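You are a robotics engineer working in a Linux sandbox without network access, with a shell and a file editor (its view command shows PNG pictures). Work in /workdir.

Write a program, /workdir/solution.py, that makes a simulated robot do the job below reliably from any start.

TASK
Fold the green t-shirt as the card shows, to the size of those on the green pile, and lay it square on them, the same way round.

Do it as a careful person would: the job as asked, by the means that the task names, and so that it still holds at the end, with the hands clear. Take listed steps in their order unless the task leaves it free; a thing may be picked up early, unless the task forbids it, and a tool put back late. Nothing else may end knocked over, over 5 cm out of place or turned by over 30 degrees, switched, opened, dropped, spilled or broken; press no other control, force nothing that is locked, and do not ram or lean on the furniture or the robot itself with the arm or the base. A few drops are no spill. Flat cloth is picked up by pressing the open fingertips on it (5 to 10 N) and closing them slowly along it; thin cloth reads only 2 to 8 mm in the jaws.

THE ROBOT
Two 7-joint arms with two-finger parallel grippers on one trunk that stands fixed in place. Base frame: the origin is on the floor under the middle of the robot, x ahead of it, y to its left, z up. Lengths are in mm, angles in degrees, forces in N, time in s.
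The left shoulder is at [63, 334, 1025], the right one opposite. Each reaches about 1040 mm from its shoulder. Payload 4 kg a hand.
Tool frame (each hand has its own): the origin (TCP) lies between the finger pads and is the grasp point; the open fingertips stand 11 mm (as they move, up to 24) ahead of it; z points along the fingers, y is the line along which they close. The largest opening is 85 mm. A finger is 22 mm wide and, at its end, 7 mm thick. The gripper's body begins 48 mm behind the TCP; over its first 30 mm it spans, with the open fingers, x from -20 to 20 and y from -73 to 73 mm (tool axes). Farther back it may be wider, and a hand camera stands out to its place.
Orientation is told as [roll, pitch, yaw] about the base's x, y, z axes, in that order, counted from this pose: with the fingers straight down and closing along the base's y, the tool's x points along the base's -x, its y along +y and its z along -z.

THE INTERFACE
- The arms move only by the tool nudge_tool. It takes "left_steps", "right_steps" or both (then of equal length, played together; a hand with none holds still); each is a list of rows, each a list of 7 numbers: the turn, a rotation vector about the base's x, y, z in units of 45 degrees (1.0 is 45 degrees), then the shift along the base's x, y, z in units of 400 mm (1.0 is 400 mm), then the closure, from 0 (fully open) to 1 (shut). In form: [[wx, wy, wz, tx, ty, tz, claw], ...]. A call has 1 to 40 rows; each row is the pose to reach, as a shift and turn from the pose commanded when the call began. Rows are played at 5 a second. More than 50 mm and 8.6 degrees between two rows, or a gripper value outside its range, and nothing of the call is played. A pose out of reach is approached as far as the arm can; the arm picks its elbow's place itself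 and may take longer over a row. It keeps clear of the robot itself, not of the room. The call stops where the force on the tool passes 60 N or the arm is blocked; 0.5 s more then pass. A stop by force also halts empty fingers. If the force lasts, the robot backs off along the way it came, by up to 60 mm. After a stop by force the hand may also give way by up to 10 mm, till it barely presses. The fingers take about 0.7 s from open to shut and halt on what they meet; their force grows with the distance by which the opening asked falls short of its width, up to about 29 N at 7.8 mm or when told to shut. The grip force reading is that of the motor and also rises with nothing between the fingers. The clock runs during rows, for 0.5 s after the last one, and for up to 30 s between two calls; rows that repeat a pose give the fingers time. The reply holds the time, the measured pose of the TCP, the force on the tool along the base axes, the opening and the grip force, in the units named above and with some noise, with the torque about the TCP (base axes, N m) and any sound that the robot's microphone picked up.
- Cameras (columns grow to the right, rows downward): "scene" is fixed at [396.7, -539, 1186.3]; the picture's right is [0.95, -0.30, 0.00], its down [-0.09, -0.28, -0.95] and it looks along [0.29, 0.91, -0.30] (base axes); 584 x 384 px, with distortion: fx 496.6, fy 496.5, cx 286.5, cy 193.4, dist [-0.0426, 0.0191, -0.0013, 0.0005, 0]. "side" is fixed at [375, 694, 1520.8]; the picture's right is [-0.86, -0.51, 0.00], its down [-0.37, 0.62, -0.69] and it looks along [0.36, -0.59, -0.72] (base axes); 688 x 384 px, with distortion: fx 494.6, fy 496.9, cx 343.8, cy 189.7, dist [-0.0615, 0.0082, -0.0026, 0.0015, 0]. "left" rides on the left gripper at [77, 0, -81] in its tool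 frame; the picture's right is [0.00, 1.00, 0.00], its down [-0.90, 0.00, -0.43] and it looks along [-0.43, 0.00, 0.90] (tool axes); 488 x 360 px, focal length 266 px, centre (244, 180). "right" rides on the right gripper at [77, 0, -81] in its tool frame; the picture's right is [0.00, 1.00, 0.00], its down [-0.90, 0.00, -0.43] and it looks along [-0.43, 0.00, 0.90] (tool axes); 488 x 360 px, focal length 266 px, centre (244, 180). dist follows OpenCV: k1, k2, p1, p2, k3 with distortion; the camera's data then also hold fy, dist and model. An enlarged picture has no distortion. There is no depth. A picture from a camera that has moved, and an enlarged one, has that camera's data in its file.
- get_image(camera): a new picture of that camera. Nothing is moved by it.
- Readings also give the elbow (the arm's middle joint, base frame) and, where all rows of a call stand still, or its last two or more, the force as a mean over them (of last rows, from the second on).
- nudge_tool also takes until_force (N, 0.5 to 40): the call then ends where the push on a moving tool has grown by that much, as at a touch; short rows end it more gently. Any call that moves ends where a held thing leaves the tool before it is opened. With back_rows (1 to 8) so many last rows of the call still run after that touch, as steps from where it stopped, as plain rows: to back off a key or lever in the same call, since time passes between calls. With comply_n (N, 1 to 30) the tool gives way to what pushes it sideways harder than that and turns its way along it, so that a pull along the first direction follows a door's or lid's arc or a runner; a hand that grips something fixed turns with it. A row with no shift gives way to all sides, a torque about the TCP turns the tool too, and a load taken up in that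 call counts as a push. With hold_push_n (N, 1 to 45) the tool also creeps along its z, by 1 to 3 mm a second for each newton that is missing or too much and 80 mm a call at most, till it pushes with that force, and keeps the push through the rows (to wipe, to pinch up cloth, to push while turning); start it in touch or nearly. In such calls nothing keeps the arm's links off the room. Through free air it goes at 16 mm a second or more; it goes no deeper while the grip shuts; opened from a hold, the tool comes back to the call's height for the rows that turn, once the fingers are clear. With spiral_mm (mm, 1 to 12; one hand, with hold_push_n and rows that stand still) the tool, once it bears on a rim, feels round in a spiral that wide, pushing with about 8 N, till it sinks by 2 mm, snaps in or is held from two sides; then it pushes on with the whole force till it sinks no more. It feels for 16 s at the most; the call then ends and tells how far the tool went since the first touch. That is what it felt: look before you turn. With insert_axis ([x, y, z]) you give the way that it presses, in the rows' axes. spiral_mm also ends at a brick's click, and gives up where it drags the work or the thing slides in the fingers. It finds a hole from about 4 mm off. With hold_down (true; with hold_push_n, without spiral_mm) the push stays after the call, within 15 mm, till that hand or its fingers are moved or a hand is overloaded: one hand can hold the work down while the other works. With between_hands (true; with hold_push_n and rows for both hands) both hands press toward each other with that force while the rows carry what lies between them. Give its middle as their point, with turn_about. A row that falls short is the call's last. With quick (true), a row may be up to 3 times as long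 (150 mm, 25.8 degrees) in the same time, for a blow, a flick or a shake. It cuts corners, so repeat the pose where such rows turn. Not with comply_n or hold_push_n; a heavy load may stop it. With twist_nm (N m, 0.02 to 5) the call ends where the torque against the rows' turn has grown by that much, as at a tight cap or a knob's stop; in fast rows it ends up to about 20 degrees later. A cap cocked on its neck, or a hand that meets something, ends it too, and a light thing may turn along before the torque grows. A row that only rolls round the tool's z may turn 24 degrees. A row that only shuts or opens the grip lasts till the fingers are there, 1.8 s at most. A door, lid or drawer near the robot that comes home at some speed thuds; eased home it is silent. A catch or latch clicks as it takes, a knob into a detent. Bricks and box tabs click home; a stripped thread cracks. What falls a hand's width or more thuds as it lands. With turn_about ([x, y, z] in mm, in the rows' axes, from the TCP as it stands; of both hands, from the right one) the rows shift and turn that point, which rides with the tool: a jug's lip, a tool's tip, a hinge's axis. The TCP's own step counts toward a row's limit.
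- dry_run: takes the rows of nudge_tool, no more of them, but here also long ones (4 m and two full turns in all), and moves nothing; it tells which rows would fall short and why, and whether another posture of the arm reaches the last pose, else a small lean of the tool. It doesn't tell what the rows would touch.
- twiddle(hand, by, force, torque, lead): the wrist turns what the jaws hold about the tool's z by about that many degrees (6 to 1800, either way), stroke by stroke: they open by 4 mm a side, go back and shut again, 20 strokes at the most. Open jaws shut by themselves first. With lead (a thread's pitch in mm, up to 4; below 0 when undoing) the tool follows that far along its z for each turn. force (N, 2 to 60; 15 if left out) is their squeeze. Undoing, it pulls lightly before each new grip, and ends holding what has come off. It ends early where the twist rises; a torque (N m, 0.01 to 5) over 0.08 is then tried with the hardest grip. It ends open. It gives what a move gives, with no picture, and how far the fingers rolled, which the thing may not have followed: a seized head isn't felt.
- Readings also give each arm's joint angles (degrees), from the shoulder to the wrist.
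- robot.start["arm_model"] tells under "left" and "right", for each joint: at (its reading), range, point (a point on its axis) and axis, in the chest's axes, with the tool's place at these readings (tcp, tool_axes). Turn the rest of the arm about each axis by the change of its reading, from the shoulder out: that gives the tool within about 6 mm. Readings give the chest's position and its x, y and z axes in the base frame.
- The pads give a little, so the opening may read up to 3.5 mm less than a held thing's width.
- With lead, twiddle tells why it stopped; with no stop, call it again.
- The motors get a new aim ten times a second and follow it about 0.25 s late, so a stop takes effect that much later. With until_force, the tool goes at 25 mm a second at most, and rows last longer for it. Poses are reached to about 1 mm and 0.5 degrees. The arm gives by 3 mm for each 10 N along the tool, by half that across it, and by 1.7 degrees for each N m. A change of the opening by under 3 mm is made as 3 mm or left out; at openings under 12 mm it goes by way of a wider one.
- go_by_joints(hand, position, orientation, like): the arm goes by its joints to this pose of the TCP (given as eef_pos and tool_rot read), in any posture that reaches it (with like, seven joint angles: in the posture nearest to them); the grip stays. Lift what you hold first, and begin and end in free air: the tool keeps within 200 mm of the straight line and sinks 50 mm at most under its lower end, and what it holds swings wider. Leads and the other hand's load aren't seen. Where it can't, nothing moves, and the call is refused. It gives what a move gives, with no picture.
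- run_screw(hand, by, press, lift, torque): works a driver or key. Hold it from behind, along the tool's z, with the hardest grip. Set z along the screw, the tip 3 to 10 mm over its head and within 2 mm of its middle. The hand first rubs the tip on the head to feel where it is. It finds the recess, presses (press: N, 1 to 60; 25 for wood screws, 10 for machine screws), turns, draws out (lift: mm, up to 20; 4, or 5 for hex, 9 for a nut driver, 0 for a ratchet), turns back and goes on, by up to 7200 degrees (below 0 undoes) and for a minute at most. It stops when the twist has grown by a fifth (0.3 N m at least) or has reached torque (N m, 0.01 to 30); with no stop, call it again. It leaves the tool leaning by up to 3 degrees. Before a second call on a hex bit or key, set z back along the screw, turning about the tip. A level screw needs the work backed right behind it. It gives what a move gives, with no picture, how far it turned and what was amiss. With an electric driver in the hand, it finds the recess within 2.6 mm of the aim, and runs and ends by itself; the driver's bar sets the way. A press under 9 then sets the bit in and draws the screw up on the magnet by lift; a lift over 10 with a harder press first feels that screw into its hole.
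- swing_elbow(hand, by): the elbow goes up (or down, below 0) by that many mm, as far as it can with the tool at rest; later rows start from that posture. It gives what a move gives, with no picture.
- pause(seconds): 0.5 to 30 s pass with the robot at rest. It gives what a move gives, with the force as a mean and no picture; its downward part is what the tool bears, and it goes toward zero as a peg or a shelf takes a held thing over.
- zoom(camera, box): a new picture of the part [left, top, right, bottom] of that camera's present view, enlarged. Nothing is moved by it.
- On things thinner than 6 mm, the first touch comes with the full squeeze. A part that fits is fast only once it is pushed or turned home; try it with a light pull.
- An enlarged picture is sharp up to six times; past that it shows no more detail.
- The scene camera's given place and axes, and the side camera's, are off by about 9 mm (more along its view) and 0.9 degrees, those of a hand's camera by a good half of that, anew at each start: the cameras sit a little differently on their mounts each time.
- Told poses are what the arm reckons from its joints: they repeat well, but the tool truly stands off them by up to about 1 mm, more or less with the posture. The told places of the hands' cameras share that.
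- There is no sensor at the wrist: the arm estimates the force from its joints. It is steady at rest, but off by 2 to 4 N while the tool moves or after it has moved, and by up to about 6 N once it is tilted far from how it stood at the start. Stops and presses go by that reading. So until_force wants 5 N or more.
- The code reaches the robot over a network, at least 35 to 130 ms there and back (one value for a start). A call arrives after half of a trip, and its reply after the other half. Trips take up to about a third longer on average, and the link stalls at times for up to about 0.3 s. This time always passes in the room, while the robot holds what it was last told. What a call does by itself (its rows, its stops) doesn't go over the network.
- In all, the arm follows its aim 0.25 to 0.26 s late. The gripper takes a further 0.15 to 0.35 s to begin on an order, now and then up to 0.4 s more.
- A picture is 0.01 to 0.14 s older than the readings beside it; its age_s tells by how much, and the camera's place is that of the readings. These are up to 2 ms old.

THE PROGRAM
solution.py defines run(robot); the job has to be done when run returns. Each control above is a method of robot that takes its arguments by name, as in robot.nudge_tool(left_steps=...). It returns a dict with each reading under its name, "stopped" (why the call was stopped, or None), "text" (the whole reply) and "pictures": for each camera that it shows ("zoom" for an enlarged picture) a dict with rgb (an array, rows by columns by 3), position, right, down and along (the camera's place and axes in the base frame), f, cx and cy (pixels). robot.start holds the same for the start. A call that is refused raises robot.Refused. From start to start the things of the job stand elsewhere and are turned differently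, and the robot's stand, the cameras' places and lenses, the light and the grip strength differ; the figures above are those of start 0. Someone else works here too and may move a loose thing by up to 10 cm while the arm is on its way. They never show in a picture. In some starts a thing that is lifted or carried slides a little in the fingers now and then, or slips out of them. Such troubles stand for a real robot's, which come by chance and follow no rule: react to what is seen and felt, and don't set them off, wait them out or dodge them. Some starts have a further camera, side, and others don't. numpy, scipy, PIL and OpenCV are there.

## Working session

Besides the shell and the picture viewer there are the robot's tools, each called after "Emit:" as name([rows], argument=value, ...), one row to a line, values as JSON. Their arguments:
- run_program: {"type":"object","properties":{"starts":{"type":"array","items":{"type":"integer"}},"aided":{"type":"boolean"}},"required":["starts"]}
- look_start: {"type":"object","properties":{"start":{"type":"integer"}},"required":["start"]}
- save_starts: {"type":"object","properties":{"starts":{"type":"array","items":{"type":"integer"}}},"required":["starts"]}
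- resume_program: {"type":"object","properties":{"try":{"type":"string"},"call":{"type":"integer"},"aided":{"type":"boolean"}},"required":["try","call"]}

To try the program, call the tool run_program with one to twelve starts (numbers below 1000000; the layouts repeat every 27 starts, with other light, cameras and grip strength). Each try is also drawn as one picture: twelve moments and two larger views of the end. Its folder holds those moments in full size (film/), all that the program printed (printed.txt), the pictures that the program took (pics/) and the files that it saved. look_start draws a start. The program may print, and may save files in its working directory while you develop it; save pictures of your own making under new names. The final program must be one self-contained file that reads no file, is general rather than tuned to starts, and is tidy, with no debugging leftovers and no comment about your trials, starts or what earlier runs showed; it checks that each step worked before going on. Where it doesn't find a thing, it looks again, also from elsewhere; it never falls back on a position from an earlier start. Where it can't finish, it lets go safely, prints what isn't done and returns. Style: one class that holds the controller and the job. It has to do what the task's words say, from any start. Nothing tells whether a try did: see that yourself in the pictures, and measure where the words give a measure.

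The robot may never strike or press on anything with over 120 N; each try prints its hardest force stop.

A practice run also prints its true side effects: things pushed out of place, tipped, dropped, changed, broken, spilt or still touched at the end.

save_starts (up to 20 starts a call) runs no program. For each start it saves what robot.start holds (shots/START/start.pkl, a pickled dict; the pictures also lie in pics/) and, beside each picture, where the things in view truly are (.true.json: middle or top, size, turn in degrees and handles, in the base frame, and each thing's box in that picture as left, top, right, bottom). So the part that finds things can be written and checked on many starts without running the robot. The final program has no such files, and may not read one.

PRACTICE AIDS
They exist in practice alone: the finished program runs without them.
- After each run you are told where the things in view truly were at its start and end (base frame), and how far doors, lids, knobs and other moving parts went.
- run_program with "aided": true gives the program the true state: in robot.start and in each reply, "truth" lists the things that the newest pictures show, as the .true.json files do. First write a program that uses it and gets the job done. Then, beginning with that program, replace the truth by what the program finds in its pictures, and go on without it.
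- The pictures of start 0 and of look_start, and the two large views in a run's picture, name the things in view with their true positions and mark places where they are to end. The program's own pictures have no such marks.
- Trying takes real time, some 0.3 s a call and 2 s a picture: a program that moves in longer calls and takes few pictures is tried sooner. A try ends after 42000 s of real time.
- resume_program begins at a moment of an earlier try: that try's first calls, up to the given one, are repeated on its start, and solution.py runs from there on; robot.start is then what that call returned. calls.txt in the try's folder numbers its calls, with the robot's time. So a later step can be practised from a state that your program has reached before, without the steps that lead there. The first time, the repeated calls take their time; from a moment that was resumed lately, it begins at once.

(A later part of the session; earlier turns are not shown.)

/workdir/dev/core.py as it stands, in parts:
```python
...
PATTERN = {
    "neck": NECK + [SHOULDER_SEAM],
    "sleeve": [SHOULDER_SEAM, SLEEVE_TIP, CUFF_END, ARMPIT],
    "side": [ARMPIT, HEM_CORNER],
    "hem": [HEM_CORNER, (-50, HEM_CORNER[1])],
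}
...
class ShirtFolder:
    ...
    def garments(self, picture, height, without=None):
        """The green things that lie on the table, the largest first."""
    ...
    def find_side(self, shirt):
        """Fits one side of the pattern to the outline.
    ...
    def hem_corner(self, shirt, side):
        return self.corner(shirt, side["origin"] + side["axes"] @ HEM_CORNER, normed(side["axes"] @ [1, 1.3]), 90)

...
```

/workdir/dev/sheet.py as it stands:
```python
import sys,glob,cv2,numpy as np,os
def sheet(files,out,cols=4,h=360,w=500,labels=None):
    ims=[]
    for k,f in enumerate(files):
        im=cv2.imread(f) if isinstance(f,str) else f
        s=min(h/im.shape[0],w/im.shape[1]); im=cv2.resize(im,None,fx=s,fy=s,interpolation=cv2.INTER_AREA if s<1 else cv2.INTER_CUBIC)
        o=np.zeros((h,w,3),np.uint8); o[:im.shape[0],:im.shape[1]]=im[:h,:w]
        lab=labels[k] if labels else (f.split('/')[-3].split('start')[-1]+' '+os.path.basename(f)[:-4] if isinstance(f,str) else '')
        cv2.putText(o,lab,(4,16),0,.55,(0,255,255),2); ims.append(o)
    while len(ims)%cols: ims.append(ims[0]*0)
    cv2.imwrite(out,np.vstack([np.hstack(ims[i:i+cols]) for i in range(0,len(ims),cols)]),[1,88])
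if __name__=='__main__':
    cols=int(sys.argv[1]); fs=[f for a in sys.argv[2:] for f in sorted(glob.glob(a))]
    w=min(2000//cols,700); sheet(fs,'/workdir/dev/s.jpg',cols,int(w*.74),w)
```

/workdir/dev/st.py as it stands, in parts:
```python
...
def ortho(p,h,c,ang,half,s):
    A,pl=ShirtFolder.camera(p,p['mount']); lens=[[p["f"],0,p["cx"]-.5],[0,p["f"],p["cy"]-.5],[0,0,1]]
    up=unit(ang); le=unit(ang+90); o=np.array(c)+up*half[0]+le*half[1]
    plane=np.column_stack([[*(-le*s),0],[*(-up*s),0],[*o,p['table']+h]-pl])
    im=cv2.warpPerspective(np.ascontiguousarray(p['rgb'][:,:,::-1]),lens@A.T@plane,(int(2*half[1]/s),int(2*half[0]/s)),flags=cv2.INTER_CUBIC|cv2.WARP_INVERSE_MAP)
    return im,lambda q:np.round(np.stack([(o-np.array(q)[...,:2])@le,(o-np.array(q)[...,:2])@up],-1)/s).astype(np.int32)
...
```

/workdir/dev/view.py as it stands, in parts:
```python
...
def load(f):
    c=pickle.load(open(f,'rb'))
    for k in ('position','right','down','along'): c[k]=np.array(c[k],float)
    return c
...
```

View /workdir/dev/s.jpg

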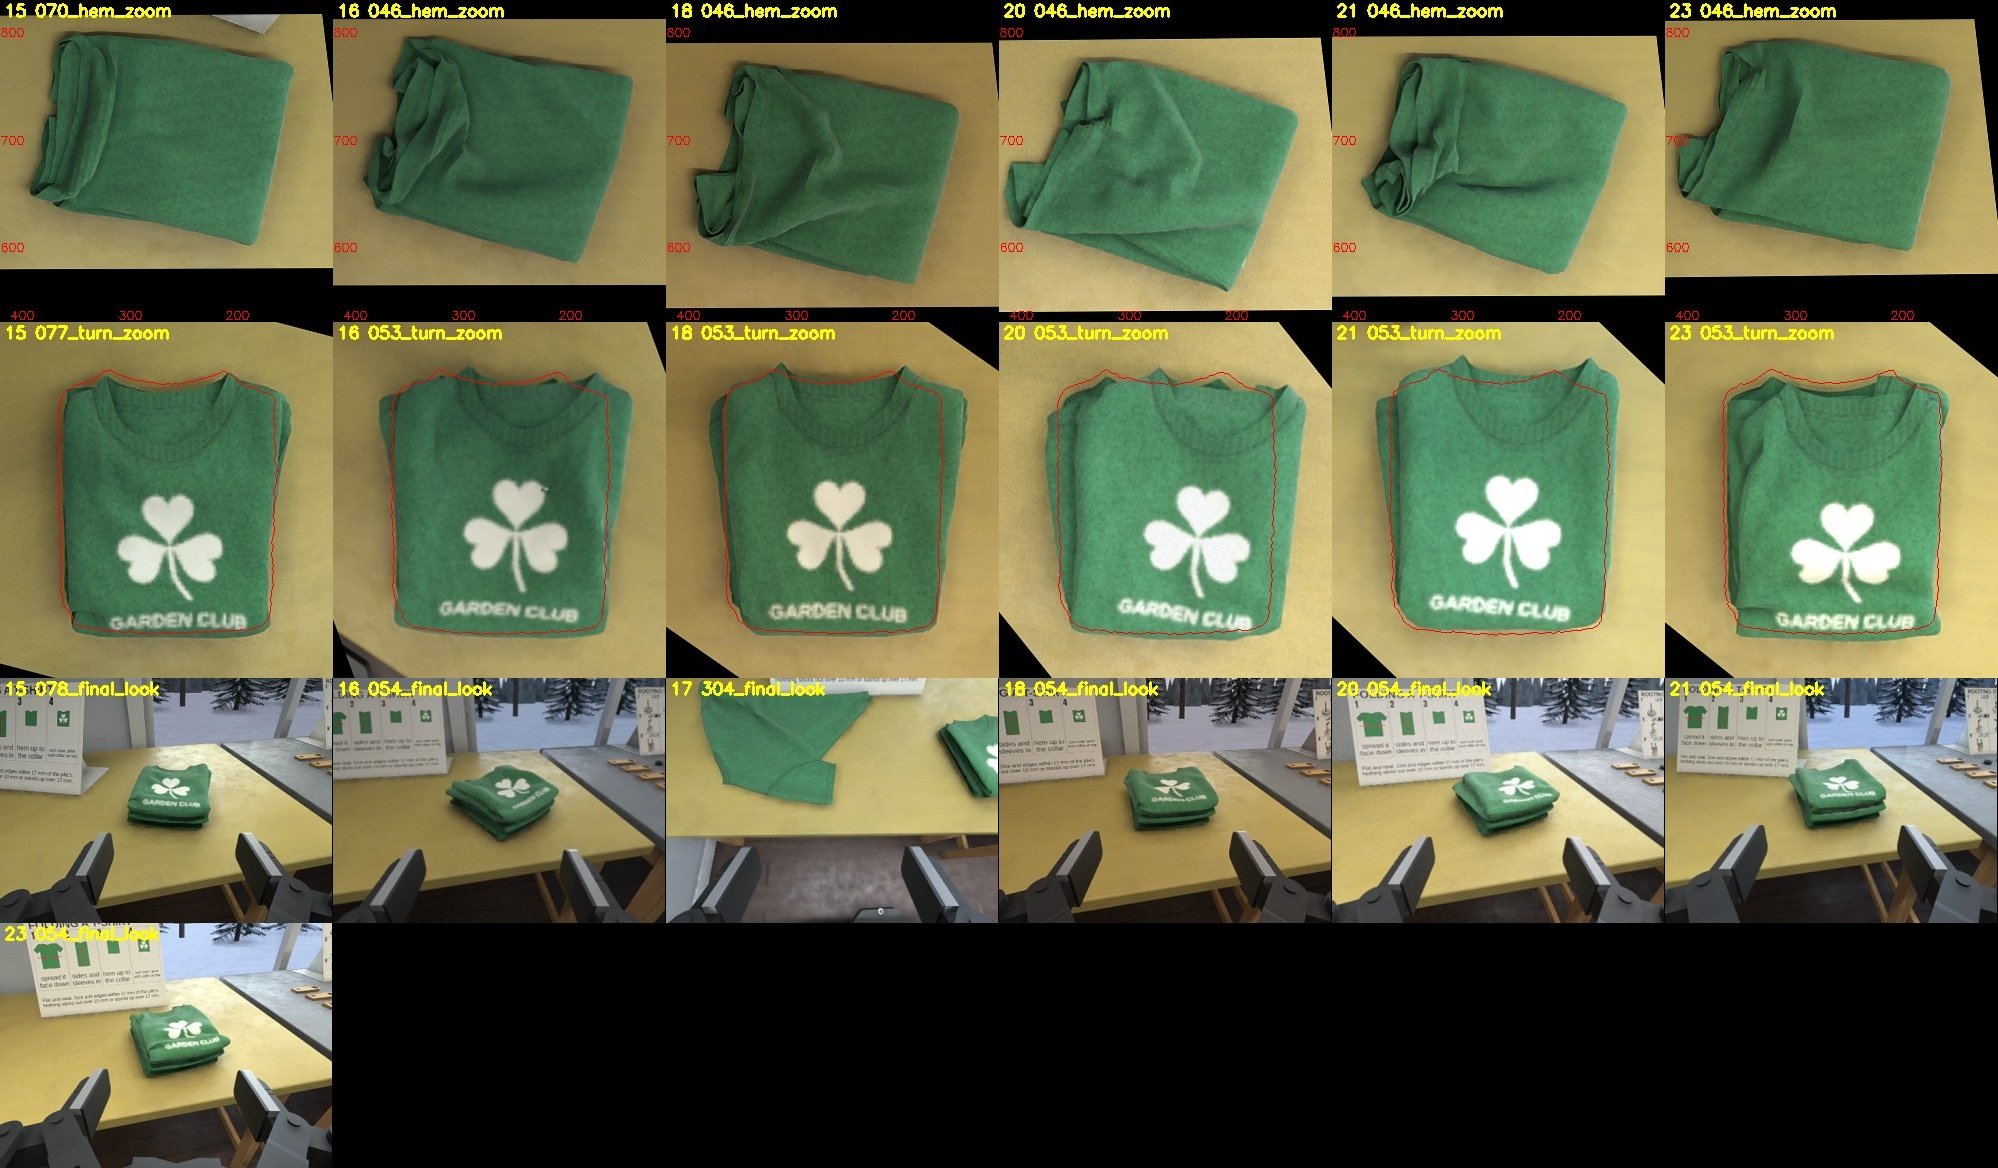

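```bash
cd /workdir; python3 - <<'E'
import sys,glob; sys.path.insert(0,'dev')
from view import load
from sheet import sheet
from st import *
ims=[];labs=[]
def raw(f,box): return np.ascontiguousarray(load(f)['rgb'][box[0]:box[1],box[2]:box[3],::-1])
for k in (15,16,18,20,21,23):
    F=lambda n:sorted(glob.glob(f'runs/014_start{k}/my/*{n}*'))
    p=load(F('side_zoom')[-1]); im,px=ortho(p,7,(725,400),0,(125,150),300/400)
    for h,q in load(F('hem_shut')[-1])['pose'].items(): cv2.circle(im,tuple(map(int,px(q[:2]))),3,(0,0,255),1)
    ims+=[im,raw(F('hem_shut')[1],(0,330,46,442)),raw(F('hem_glance')[0],(0,360,28,460)),raw(F('hem_glance')[1],(0,384,0,460)),raw(F('hem_end')[1],(0,330,46,442))]; labs+=[str(k)]*5
sheet(ims,'dev/s.jpg',5,333,400,labs)
E
```

```text
(no output)
```

View /workdir/dev/s.jpg

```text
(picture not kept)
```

```bash
cd /workdir; python3 - <<'E'
import sys,glob; sys.path.insert(0,'dev')
from view import load
from sheet import sheet
from st import *
ims=[];labs=[]
for k in (15,16,18,20,21,23):
    F=lambda n:sorted(glob.glob(f'runs/014_start{k}/my/*{n}*'))
    for f,shut,end in ((F('spread_zoom')[-2],F('spread_end')[-3],None),(F('spread_zoom')[-1],F('spread_end')[-1],F('side_shut')[-1]),(F('side_zoom')[-1],F('side_end')[-1],None)):
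        p=load(f); im,px=ortho(p,7,(700,515),-12,(215,270),540/666)
        for g,c in ((shut,(0,0,255)),(end,(255,0,0))):
            if g:
                for h,q in load(g)['pose'].items(): cv2.circle(im,tuple(map(int,px(q[:2]))),3,c,1)
        ims.append(im); labs.append(str(k))
sheet(ims[:9],'dev/a.jpg',3,530,666,labs[:9]); sheet(ims[9:],'dev/b.jpg',3,530,666,labs[9:])
E
```

```text
(no output)
```

View /workdir/dev/a.jpg

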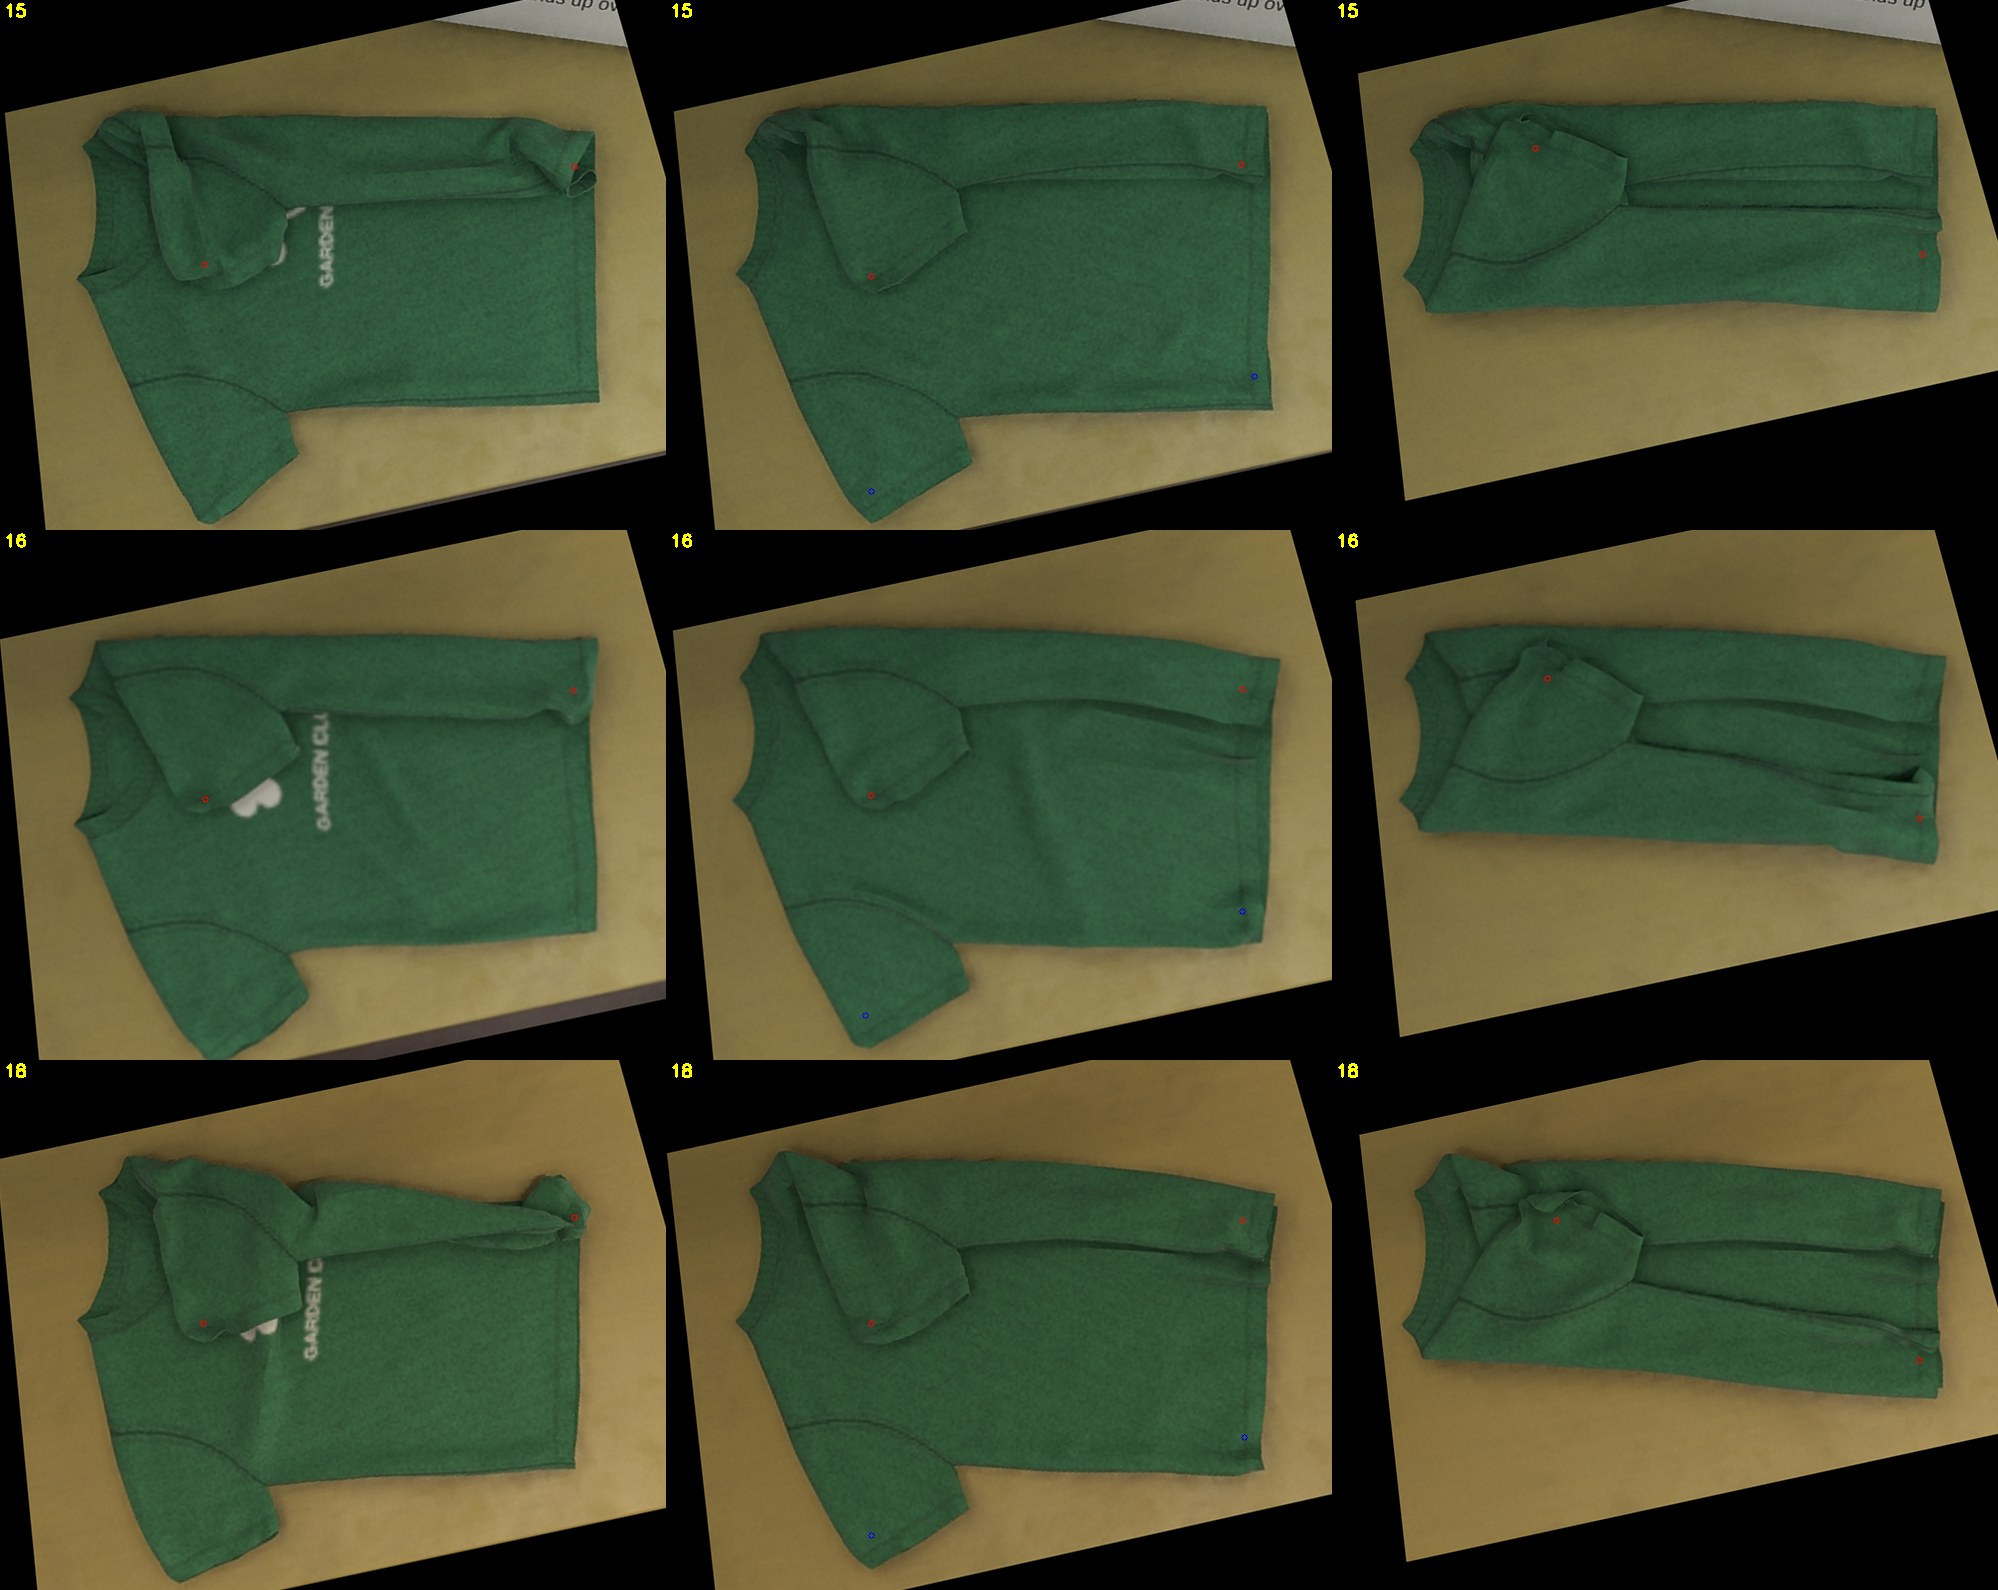

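```bash
cd /workdir; python3 - <<'E'
import sys,glob; sys.path.insert(0,'dev')
from view import load
from sheet import sheet
from st import *
ims=[];labs=[]
for k in (15,16,18,20,21,23):
    F=lambda n:sorted(glob.glob(f'runs/014_start{k}/my/*{n}*'))
    for f,g in ((F('spread_end')[-1],F('spread_zoom')[-1]),(F('side_end')[-1],F('side_zoom')[-1])):
        q=load(f)['pose']['right']
        for p in (load(f),load(g)):
            im,px=ortho(p,7,q[:2]+[0,25],-12,(80,100),200/333); cv2.circle(im,tuple(map(int,px(q[:2]))),3,(0,0,255),1); ims.append(im); labs.append(f'{k} {q[2:].round()}')
sheet([ims[j*4+i] for i in range(4) for j in range(6)],'dev/s.jpg',6,266,333,[labs[j*4+i] for i in range(4) for j in range(6)])
E
for k in 15 16 18; do grep -A8 "== spread" runs/014_start$k/log.txt | tail -7 | cut -c1-200|grep '#'; done
```

```text
  #120 t=268.9 real=4311 l:[527.7, 655.3, 27.1, 78.1, -0.2, 0.0] F[-0.1, -1.6, -0.7] o26.1 j7=-27.9 r:[562.6, 338.2, 27.8, 78.0, 6.0, 28.6] F[-0.1, 0.6, -0.1] o26.1 j7=33.1 
  #121 t=270.7 real=4344 l:[528.2, 654.7, 2.2, 78.1, 0.4, -0.1] F[-0.7, -1.0, 2.4] o26.1 j7=-26.9 r:[561.6, 337.3, 1.5, 78.2, 6.2, 28.1] F[-0.4, 0.4, 2.2] o26.1 j7=33.3 
  #122 t=273.2 real=4400 l:[540.6, 652.7, 2.0, 78.1, 0.3, 0.4] F[-3.0, -1.0, 6.5] o2.3 j7=-28.4 r:[574.0, 336.2, 0.1, 78.3, 6.4, 28.5] F[-2.1, -0.4, 6.1] o3.5 j7=34.5 
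  #125 t=283.1 real=4596 l:[712.6, 618.5, 6.6, 77.7, 19.4, -4.4] F[0.5, -0.1, -0.6] o2.0 j7=-26.6 r:[739.2, 306.3, 5.8, 77.6, 45.5, 19.9] F[-0.6, 0.3, -0.1] o3.2 j7=4.6 
  #128 t=284.9 real=4629 l:[675.6, 626.1, 66.8, 77.7, 19.4, -4.3] F[-0.5, 0.0, 0.7] o26.1 j7=-25.3 r:[701.7, 313.5, 66.3, 78.1, 45.3, 20.3] F[-0.2, 0.7, 0.5] o26.4 j7=4.0 
  #129 t=289.9 real=4645 l:[609.6, 430.1, 439.0, 0.2, 15.0, -0.1] F[-1.6, -0.5, 0.8] o84.7 j7=12.6 r:[419.5, -429.8, 288.9, -0.1, 15.0, 0.3] F[0.7, 0.9, -0.5] o84.7 j7=22.0 
  #62 t=142.7 real=1983 l:[518.6, 650.7, 26.8, 80.3, 0.0, -0.3] F[0.3, -1.3, 1.1] o26.2 j7=-24.3 r:[563.4, 339.6, 26.1, 80.3, 5.1, 29.7] F[-1.2, -1.3, -1.4] o26.2 j7=39.1 
  #63 t=143.9 real=1995 l:[517.7, 651.0, 2.6, 80.4, 0.1, 0.1] F[-0.1, 0.0, 0.9] o26.2 j7=-23.6 r:[563.0, 339.2, 2.9, 80.3, 5.1, 29.7] F[-0.2, -1.3, 0.8] o26.2 j7=39.9 
  #64 t=146.6 real=2066 l:[530.1, 649.8, 1.9, 80.3, 0.2, 0.5] F[-1.9, 1.1, 5.1] o3.0 j7=-25.0 r:[575.3, 339.8, 1.5, 80.5, 5.2, 29.7] F[-1.7, -0.8, 6.3] o2.3 j7=40.4 
  #67 t=155.9 real=2297 l:[722.0, 616.2, 5.6, 77.9, 19.3, -4.6] F[1.8, 0.2, 1.8] o3.0 j7=-24.7 r:[743.2, 304.3, 3.2, 78.0, 45.8, 20.7] F[1.2, 0.9, 1.1] o1.9 j7=7.5 
  #70 t=157.9 real=2348 l:[684.9, 624.6, 65.7, 78.0, 19.3, -4.4] F[-1.1, -0.7, 0.6] o25.8 j7=-23.1 r:[706.1, 311.0, 60.8, 77.9, 45.6, 20.6] F[0.1, 0.2, -1.9] o25.8 j7=9.2 
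  #71 t=163.0 real=2360 l:[610.1, 429.2, 440.4, -0.2, 15.1, -0.3] F[-1.2, 0.6, 0.9] o84.7 j7=14.9 r:[419.7, -429.9, 291.8, -0.1, 15.1, -0.2] F[0.1, 0.9, -0.5] o85.1 j7=20.5 
  #62 t=142.8 real=1998 l:[534.6, 677.4, 27.0, 77.4, -0.1, -0.1] F[0.2, -0.7, 0.1] o25.7 j7=-21.3 r:[561.4, 356.8, 26.3, 77.4, 7.0, 31.2] F[1.9, 0.3, -1.6] o26.0 j7=38.6 
  #63 t=144.0 real=2013 l:[534.3, 678.7, 2.4, 77.5, -0.1, -0.1] F[-1.3, -2.0, 0.7] o25.7 j7=-20.6 r:[561.4, 357.2, 2.8, 77.4, 6.8, 31.1] F[1.7, 1.3, -1.5] o26.0 j7=39.2 
  #64 t=146.5 real=2090 l:[546.6, 676.3, 1.7, 77.6, 0.4, 0.2] F[-4.0, -0.9, 7.1] o2.5 j7=-21.8 r:[576.5, 357.2, 0.5, 77.3, 7.4, 31.5] F[-0.4, -0.4, 5.4] o2.8 j7=39.6 
  #67 t=155.7 real=2335 l:[723.0, 616.4, 5.8, 78.1, 19.1, -4.5] F[0.0, -0.5, 1.2] o2.5 j7=-24.3 r:[742.5, 304.6, 2.2, 77.7, 46.3, 20.3] F[3.6, -0.4, 1.0] o2.8 j7=10.9 
  #70 t=158.3 real=2391 l:[704.8, 621.0, 65.7, 78.1, 19.3, -4.4] F[-1.2, -1.6, 0.9] o26.4 j7=-25.1 r:[722.8, 307.2, 56.3, 77.6, 45.7, 20.3] F[1.7, -0.2, -2.6] o25.7 j7=14.6 
  #71 t=163.8 real=2405 l:[609.8, 429.5, 439.8, 0.3, 15.3, 0.2] F[0.3, -1.3, -0.6] o84.9 j7=15.0 r:[420.1, -429.4, 291.7, 0.4, 15.1, -0.1] F[1.0, -1.2, -2.0] o85.2 j7=20.7 
```

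View /workdir/dev/s.jpg

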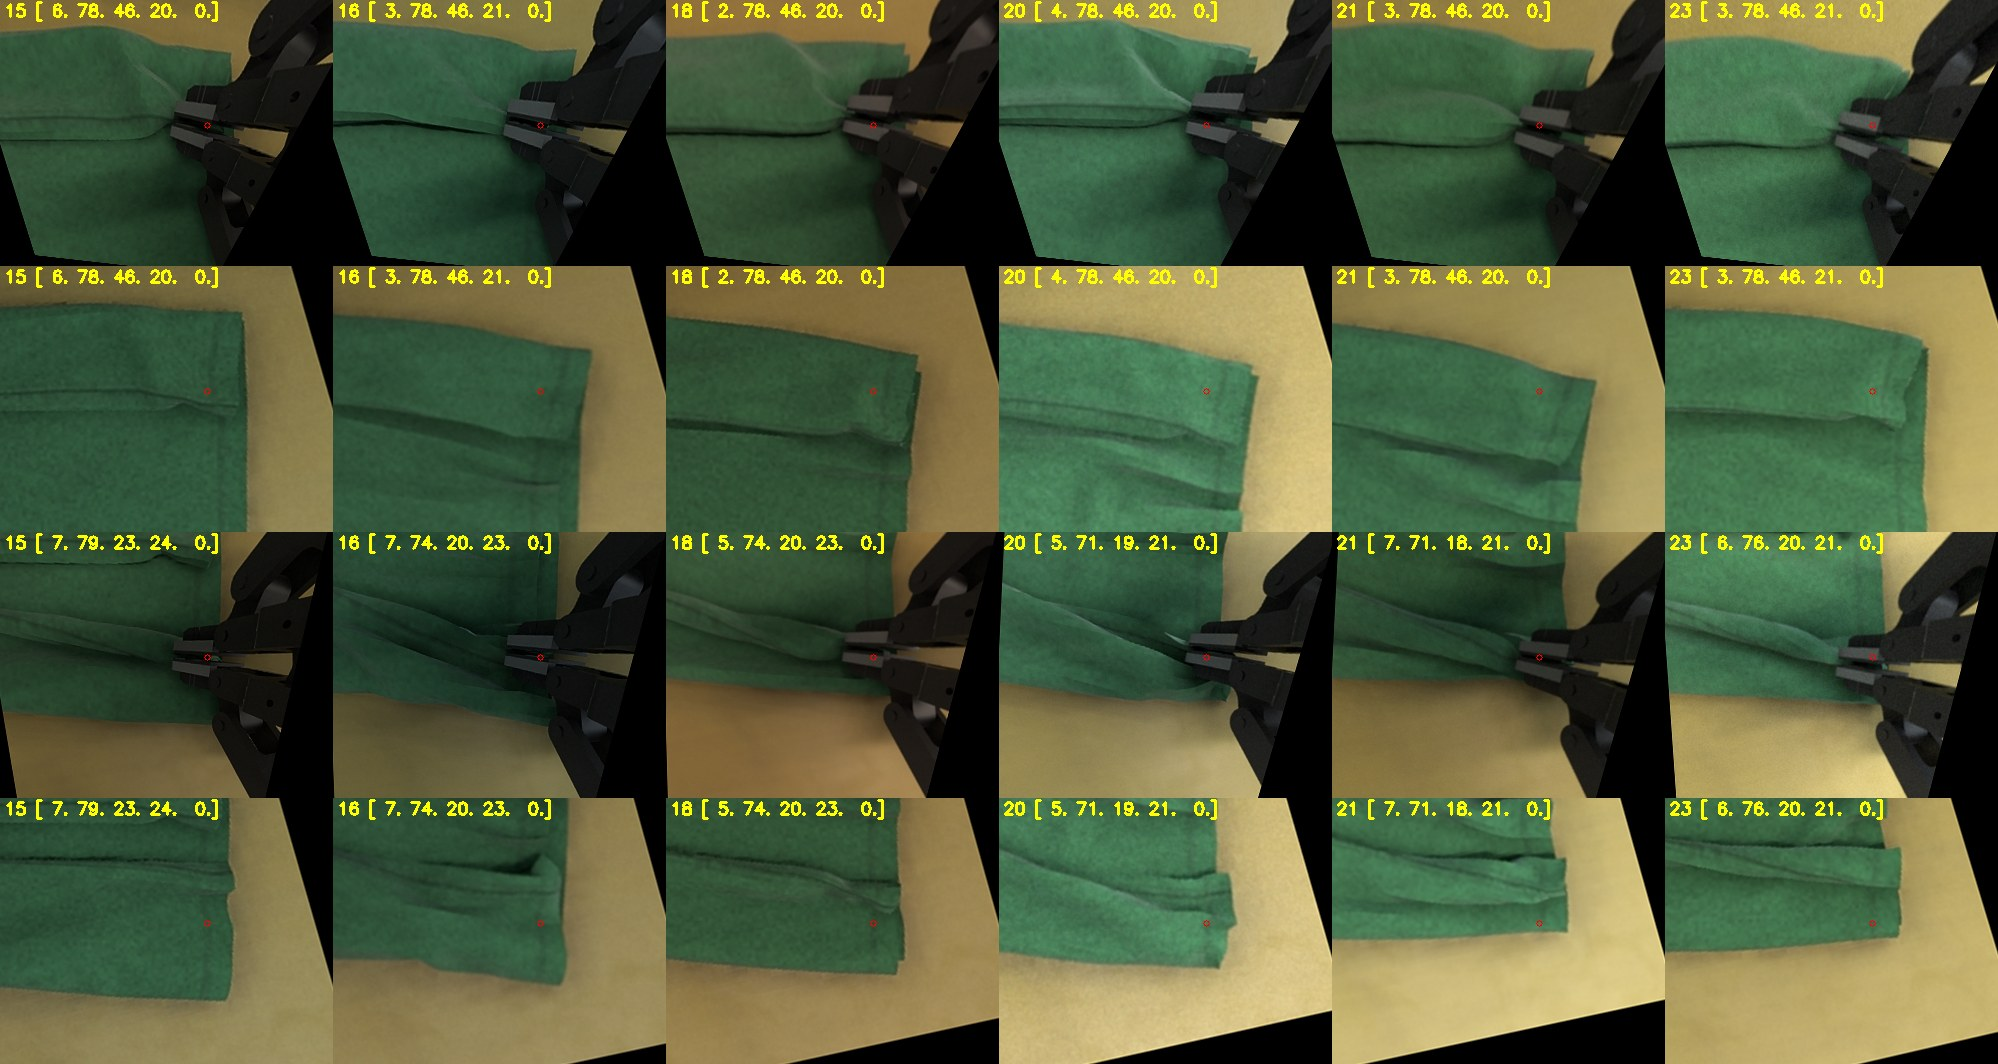

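```bash
cd /workdir
grep -m1 -A9 "== stretch_out" runs/014_start12/log.txt | cut -c1-260; for k in 15 16 18 20 21 23; do grep MISFIT runs/014_start$k/log.txt | grep -o "MISFIT [0-9.]*\|'top_z': [0-9.]*" | tr '\n' ' '; grep -A8 "== turn_over" runs/014_start$k/log.txt | grep '#' | tail -2 | grep -o "[lr]:\[[^]]*\] F[^]]*\] o[0-9.]*" | tr '\n' ' '; echo; done; for k in 12 13 14 16 17 18 19 20 21 22 23; do echo $k $(grep -m1 -A7 "== stretch_out" runs/014_start$k/log.txt | grep '#' | sed -n '4,6p' | sed -E 's/.*t=([0-9.]+).*l:\[[0-9.]+, ([0-9.]+)[^]]*\] F\[[^,]*, ([^,]*),[^]]*\] o([0-9.]+)( j7=[-0-9.]+ r:.*F\[[^,]*, ([^,]*),[^]]*\] o([0-9.]+))?.*/| y\2 F\3 o\4 F\6 o\7/'); done
```

```text
== stretch_out
  pinch {'left': ([627.2, 700.5], -112), 'right': ([579.2, 305.8], 75)} (30, 4) {}
  #35 t=82.7 real=782 l:[628.5, 700.8, 28.7, 67.8, 0.2, 0.0] F[0.5, -0.5, -1.2] o30.4 j7=-22.6 r:[579.4, 306.2, 30.0, 75.7, 6.6, 24.9] F[-0.5, 1.0, 0.7] o30.0 j7=32.6 
  #36 t=83.7 real=811 l:[626.8, 700.4, 4.1, 67.7, -0.4, 0.1] F[0.3, -0.9, 1.2] o30.8 j7=-22.6 r:[578.9, 304.9, 3.3, 75.1, 6.4, 25.1] F[-1.3, 1.0, 1.0] o30.4 j7=32.9 
  #37 t=91.9 real=1180 l:[627.5, 700.3, 3.7, 67.6, -0.2, 0.1] F[-0.5, -1.4, 5.1] o7.6 j7=-22.5 r:[581.0, 305.8, 0.1, 75.2, 6.6, 25.3] F[-1.6, -1.7, 7.7] o6.8 j7=33.2 
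  #40 t=95.4 real=1331 l:[514.4, 549.0, 365.8, 25.6, 13.3, 6.5] F[0.1, -1.3, -1.5] o7.2 j7=6.6 r:[512.3, 150.2, 365.8, 47.0, 11.0, 11.8] F[0.0, 0.7, 1.0] o6.4 j7=0.5 
  #41 t=98.0 real=1427 l:[513.7, 603.1, 368.1, 30.5, 12.9, 7.5] F[0.9, -1.0, -1.9] o7.2 j7=9.3 stopped in row 2 (right hand): the held thing left the tool; the commanded pose is now the
TROUBLE a hand holds no cloth
  #42 t=100.5 real=1496 r:[512.7, 149.9, 365.9, 47.0, 11.0, 11.8] F[-0.2, 0.0, 0.8] o50.4 j7=0.5 
  #43 t=104.7 real=1598 r:[420.8, -429.7, 290.1, 0.1, 15.2, -0.1] F[0.1, 1.1, 0.0] o85.2 j7=21.7 
MISFIT 14.3 'top_z': 816.0 l:[875.6, -46.6, 254.5, 76.5, 42.1, -12.3] F[0.7, -0.3, 0.3] o7.2 r:[836.6, -172.2, 253.4, 76.1, 29.9, 17.9] F[-1.1, 0.0, -0.4] o6.7 l:[660.0, 19.8, 52.2, 76.5, 25.7, -5.1] F[4.0, -1.3, 6.6] o8.1 r:[622.2, -105.2, 49.3, 76.8, 30.6, 18.5] F[3.0, 0.0, 4.0] o7.2 
MISFIT 22.7 'top_z': 824.0 l:[763.1, 18.3, 260.7, 115.5, 29.8, 9.7] F[-0.5, 1.1, 0.3] o6.5 r:[837.0, -93.5, 260.1, 127.9, 19.6, 39.7] F[-0.5, 0.8, 0.3] o6.5 l:[573.3, -108.8, 50.3, 99.6, 20.7, 13.8] F[2.3, 0.7, 4.3] o6.8 r:[647.1, -219.3, 51.2, 128.3, 4.5, 35.6] F[1.3, 0.8, 3.8] o7.2 
MISFIT 21.8 'top_z': 817.0 l:[872.8, -21.1, 266.1, 95.7, 43.2, -6.6] F[-0.2, -1.3, 1.6] o4.0 r:[877.8, -154.6, 263.4, 95.6, 29.0, 27.3] F[2.9, 0.3, -3.0] o3.7 l:[635.1, -30.6, 49.2, 95.8, 25.6, 0.8] F[4.5, -0.5, 6.8] o4.3 r:[640.2, -165.8, 48.7, 95.8, 22.9, 26.3] F[6.3, 0.5, 2.5] o4.0 
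MISFIT 47.7 'top_z': 816.0 l:[843.9, -1.9, 280.0, 112.9, 41.6, -0.2] F[0.5, -0.7, -0.7] o4.5 r:[885.4, -135.4, 279.3, 112.7, 30.1, 34.3] F[1.9, -1.6, -2.2] o4.8 l:[605.9, -77.8, 50.3, 103.0, 24.5, 7.4] F[2.4, 0.6, 6.6] o4.8 r:[646.9, -210.3, 48.4, 112.8, 14.3, 31.1] F[5.9, 0.4, 5.7] o4.8 
MISFIT 21.8 'top_z': 818.0 l:[812.9, -44.1, 252.6, 101.2, 37.0, -3.0] F[0.3, -0.1, -1.2] o5.3 r:[828.9, -177.3, 251.7, 101.1, 19.2, 33.6] F[0.6, 1.2, -2.1] o4.6 l:[590.7, -73.7, 51.5, 101.6, 25.7, 3.1] F[4.1, -0.8, 6.2] o5.3 r:[606.4, -204.6, 48.5, 101.8, 18.7, 33.8] F[4.9, 2.4, 4.0] o4.9 
MISFIT 17.0 'top_z': 818.0 l:[819.4, 26.8, 271.4, 101.5, 34.2, 1.0] F[-2.3, -1.4, -1.4] o6.4 r:[835.8, -105.4, 266.7, 101.3, 22.4, 29.4] F[0.8, -1.4, -2.9] o7.6 l:[581.4, -2.8, 50.8, 102.1, 24.9, 5.0] F[3.5, -1.2, 7.1] o6.8 r:[597.1, -135.8, 47.7, 101.6, 20.4, 28.5] F[2.8, -0.2, 4.4] o8.4 
12 | y549.0 F-1.3 o7.2 F0.7 o6.4 | y603.1 F-1.0 o7.2 F o
13 | y564.5 F-1.8 o6.8 F1.5 o4.8 | y648.5 F-4.6 o7.1 F o | y619.2 F-1.0 o6.8 F3.1 o4.8
14 | y572.8 F0.0 o7.0 F0.4 o2.9 | y649.1 F-2.9 o7.7 F o | y620.7 F-0.4 o7.7 F0.6 o2.9
16 | y570.1 F0.8 o4.6 F-0.5 o3.4 | y609.4 F-1.7 o4.6 F o | y581.4 F-0.8 o4.6 F-0.6 o3.4
17 | y559.0 F-0.2 o7.2 F0.7 o3.9 | y638.0 F-2.6 o7.5 F o | y605.3 F-1.8 o7.2 F2.6 o3.9
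18 | y546.1 F-1.1 o7.1 F0.5 o2.5 | y626.4 F-4.0 o7.8 F o | y597.6 F-2.0 o7.1 F1.2 o2.5
19 | y550.5 F2.1 o7.8 F0.7 o3.3 | y584.3 F-1.0 o7.8 F o | y557.3 F-1.0 o7.0 F0.6 o3.3
20 | y553.0 F-0.6 o5.1 F0.0 o2.6 | y633.6 F-4.5 o5.1 F o | y602.7 F-3.9 o5.1 F-0.7 o2.6
21 | y563.2 F-1.1 o3.4 F0.6 o3.0 | y646.4 F-5.0 o4.2 F o | y615.1 F-2.6 o3.4 F3.5 o3.0
22 | y548.4 F0.1 o7.1 F1.0 o3.6 | y620.7 F-4.0 o7.7 F o | y588.5 F-0.5 o7.1 F1.4 o3.6
23 | y579.9 F-1.0 o3.2 F0.6 o2.4 | y650.3 F-5.3 o3.2 F o | y623.2 F-2.6 o3.2 F0.9 o2.4
```

```bash
cd /workdir; cat > dev/t2.py <<'E'
import sys,glob,re; sys.path.insert(0,'/workdir/dev')
from view import load
from core import *
class R: start={}
def mk(p):
    s=ShirtFolder(R()); s.mount=p['mount']; s.table=p['table']; s.pile_top=41; s.edge=495; s.look=lambda *a:p; return s
for run,k in [('014',k) for k in (12,14,15,19,22)]+[('012',7),('012',3)]:
    for f in sorted(glob.glob(f'/workdir/runs/{run}_start{k}/my/*_all.pkl')):
        p=load(f)
        if p['position'][2]<1150 or not re.search('shake|stretch',f): continue
        s=mk(p); g=s.garments(p,4); g=max(g,key=lambda g:g['centre'][1] if g['area']>20000 else -999); d=s.find_side(g); t=[t for t in p['truth'] if t['name']=='green t-shirt'][0]; C=np.array(t['own_corners'])[:,:2]
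        print(k,f[-19:-8].strip('/_'),round(g['area']/1000),round(np.ptp(g['outline'][:,1])),*[f'{n[:2]}{d[n]:.2f}' for n in PATTERN],'tip err',round(np.linalg.norm(C[2:]-d['tip'],axis=1).min()),'hem err',round(np.linalg.norm(C[:2]-s.hem_corner(g,d)[0],axis=1).min())) if g['area']>52000 else 0
E
python3 dev/t2.py
```

```text
12 y/029_shake 58 441 ne0.75 sl0.63 si0.00 he0.00 tip err 274 hem err 37
12 035_stretch 100 454 ne0.85 sl0.90 si0.61 he0.11 tip err 15 hem err 38
12 y/039_shake 55 450 ne0.76 sl0.66 si0.01 he0.00 tip err 11 hem err 204
12 045_stretch 102 414 ne0.85 sl0.94 si0.67 he0.10 tip err 10 hem err 39
12 y/049_shake 58 440 ne0.43 sl0.64 si0.35 he0.00 tip err 182 hem err 258
12 055_stretch 100 469 ne0.77 sl0.94 si0.67 he0.09 tip err 10 hem err 46
14 018_stretch 86 454 ne0.67 sl0.91 si0.96 he0.08 tip err 17 hem err 6
14 037_stretch 104 492 ne0.87 sl0.92 si0.78 he0.09 tip err 14 hem err 21
14 047_stretch 75 486 ne0.21 sl0.80 si0.34 he0.32 tip err 58 hem err 312
14 057_stretch 77 496 ne0.84 sl0.85 si0.80 he0.01 tip err 19 hem err 7
15 022_stretch 99 439 ne0.93 sl0.86 si0.21 he0.00 tip err 14 hem err 22
15 y/026_shake 57 415 ne0.28 sl0.34 si0.89 he0.57 tip err 47 hem err 168
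15 032_stretch 112 489 ne0.00 sl0.43 si0.98 he0.97 tip err 15 hem err 2
15 y/036_shake 76 496 ne0.09 sl0.93 si0.26 he0.30 tip err 11 hem err 119
15 042_stretch 95 508 ne0.93 sl0.90 si0.89 he0.08 tip err 13 hem err 16
19 018_stretch 54 442 ne0.73 sl0.72 si0.01 he0.00 tip err 79 hem err 50
19 y/026_shake 60 433 ne0.66 sl0.59 si0.08 he0.00 tip err 268 hem err 22
19 032_stretch 73 465 ne0.20 sl0.65 si0.60 he0.87 tip err 29 hem err 6
19 042_stretch 76 471 ne0.33 sl0.79 si0.24 he0.53 tip err 152 hem err 310
19 052_stretch 85 463 ne0.50 sl0.77 si0.65 he0.70 tip err 19 hem err 3
19 y/056_shake 65 421 ne0.55 sl0.71 si0.17 he0.32 tip err 32 hem err 78
22 018_stretch 53 471 ne0.50 sl0.71 si0.00 he0.00 tip err 98 hem err 6
22 028_stretch 92 444 ne0.72 sl0.93 si0.92 he0.22 tip err 17 hem err 1
7 028_stretch 98 505 ne0.92 sl0.91 si0.94 he0.07 tip err 13 hem err 6
7 y/032_shake 65 447 ne0.66 sl0.66 si0.00 he0.00 tip err 44 hem err 306
7 038_stretch 110 490 ne0.00 sl0.42 si0.91 he0.87 tip err 20 hem err 2
7 y/042_shake 72 489 ne0.59 sl0.55 si0.29 he0.00 tip err 23 hem err 1
7 048_stretch 102 502 ne0.91 sl0.90 si0.92 he0.10 tip err 15 hem err 2
3 y/022_shake 58 432 ne0.63 sl0.60 si0.00 he0.00 tip err 40 hem err 251
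3 028_stretch 89 466 ne0.92 sl0.93 si0.87 he0.07 tip err 12 hem err 14
```

```bash
cd /workdir; python3 - <<'E'
import pickle
s=pickle.load(open('shots/0/start.pkl','rb')); m=s['arm_model']['left']
print([j['range'] for j in (m['joints'] if 'joints' in m else m) if isinstance(j,dict)] if not isinstance(m,dict) or 'joints' in m else m.keys())
E
for k in 15 16 20 23; do grep -A9 "== turn_over" runs/014_start$k/log.txt | grep '#' | tail -5 | grep -o " l:\[[^]]*\]\|j7=[-0-9.]*" | tr '\n' ' '; echo; done; sed -n 1,60p dev/kin.py | head -40
```

```text
dict_keys(['at', 'range', 'point', 'axis', 'slides', 'tcp', 'tool_axes'])
 l:[755.6, 169.8, 11.2, -9.6, 3.0, -0.4] j7=-20.6 j7=-70.4  l:[760.2, 190.6, 8.3, -9.5, 2.9, -0.6] j7=-18.8 j7=-68.4  l:[875.6, -46.6, 254.5, 76.5, 42.1, -12.3] j7=-123.3 j7=58.5  l:[660.0, 19.8, 52.2, 76.5, 25.7, -5.1] j7=-158.8 j7=36.8  l:[620.1, 31.4, 106.2, 76.5, 24.6, -4.6] j7=-156.7 j7=34.9 
 l:[737.5, 165.1, 11.0, -12.8, 0.3, 0.2] j7=-22.1 j7=-62.2  l:[743.1, 185.5, 8.0, -13.0, 0.2, 0.1] j7=-20.0 j7=-64.8  l:[763.1, 18.3, 260.7, 115.5, 29.8, 9.7] j7=-164.1 j7=121.8  l:[573.3, -108.8, 50.3, 99.6, 20.7, 13.8] j7=-175.5 j7=135.3  l:[553.5, -123.9, 49.8, 99.1, 20.4, 13.9] j7=-175.6 j7=136.4 
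 l:[714.1, 160.7, 11.2, -15.7, -0.1, -0.1] j7=-23.9 j7=-71.4  l:[719.0, 175.6, 9.0, -15.8, 0.0, 0.1] j7=-22.3 j7=-72.2  l:[843.9, -1.9, 280.0, 112.9, 41.6, -0.2] j7=-162.7 j7=111.0  l:[605.9, -77.8, 50.3, 103.0, 24.5, 7.4] j7=-175.3 j7=125.9  l:[585.2, -84.4, 104.9, 102.9, 24.1, 7.8] j7=-167.8 j7=123.4 
 l:[749.8, 176.2, 11.0, -8.6, 2.1, -0.0] j7=-22.7 j7=-59.6  l:[754.0, 199.5, 7.3, -8.3, 2.1, 0.1] j7=-21.2 j7=-61.6  l:[819.4, 26.8, 271.4, 101.5, 34.2, 1.0] j7=-145.5 j7=90.8  l:[581.4, -2.8, 50.8, 102.1, 24.9, 5.0] j7=-175.8 j7=97.7  l:[558.3, -5.2, 104.8, 101.5, 23.9, 4.9] j7=-162.2 j7=95.2 
import numpy as np, pickle
from scipy.spatial.transform import Rotation as Rot
R0=np.diag([-1.,1,-1])
def orient(yaw,tx=0,ty=0):
    # fingers lean toward (tx,ty), by its length in degrees
    return Rot.from_rotvec(np.radians([ty,-tx,0])).as_matrix()@Rot.from_euler('z',yaw,degrees=True).as_matrix()@R0
class Arm:
    def __init__(s,m,chest=(0,0,1024.8)):
        s.at=np.radians(m['at']); s.lim=np.radians(m['range']); s.pt=np.array(m['point'])+chest
        s.ax=np.array(m['axis']); s.ax/=np.linalg.norm(s.ax,axis=1)[:,None]
        s.tcp=np.array(m['tcp'])+chest; s.R=np.array(m['tool_axes']).T
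    def fk(s,q):
        R=np.eye(3); t=np.zeros(3); P=[];A=[]
        for i in range(7):
            p=R@s.pt[i]+t; a=R@s.ax[i]; P.append(p);A.append(a)
            Q=Rot.from_rotvec(a*(q[i]-s.at[i])).as_matrix()
            R=Q@R; t=Q@(t-p)+p
        return R@s.tcp+t,R@s.R,np.array(P),np.array(A)
    def ik(s,p,R,q,it=60):
        q=q.copy()
        for _ in range(it):
            t,M,P,A=s.fk(q)
            e=np.r_[(p-t)/300,Rot.from_matrix(R@M.T).as_rotvec()]
            if np.abs(e).max()<1e-3: break
            J=np.vstack([np.cross(A,t-P).T/300,A.T])
            dq=J.T@np.linalg.solve(J@J.T+1e-3*np.eye(6),e)
            dq*=min(1,.3/np.abs(dq).max())
            q=np.clip(q+dq,s.lim[:,0],s.lim[:,1])
        return q,np.linalg.norm(e[:3])*300,np.degrees(np.linalg.norm(e[3:]))
if __name__=='__main__':
    st=pickle.load(open('../shots/0/start.pkl','rb'))
    for h in ('left','right'):
        a=Arm(st['arm_model'][h]); t,M,P,A=a.fk(a.at)
        print(h,P.round(),np.linalg.norm(P[3]-P[1]),np.linalg.norm(P[5]-P[3]),np.linalg.norm(t-P[5]))
        q=a.at.copy(); q[3]=np.radians(2); t,M,P,A=a.fk(q); print(np.linalg.norm(P[5]-P[1]))
        q[3]=np.radians(20); t,M,P,A=a.fk(q); print(np.linalg.norm(P[5]-P[1]))
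        q[3]=np.radians(145); t,M,P,A=a.fk(q); print(np.linalg.norm(P[5]-P[1]))
```

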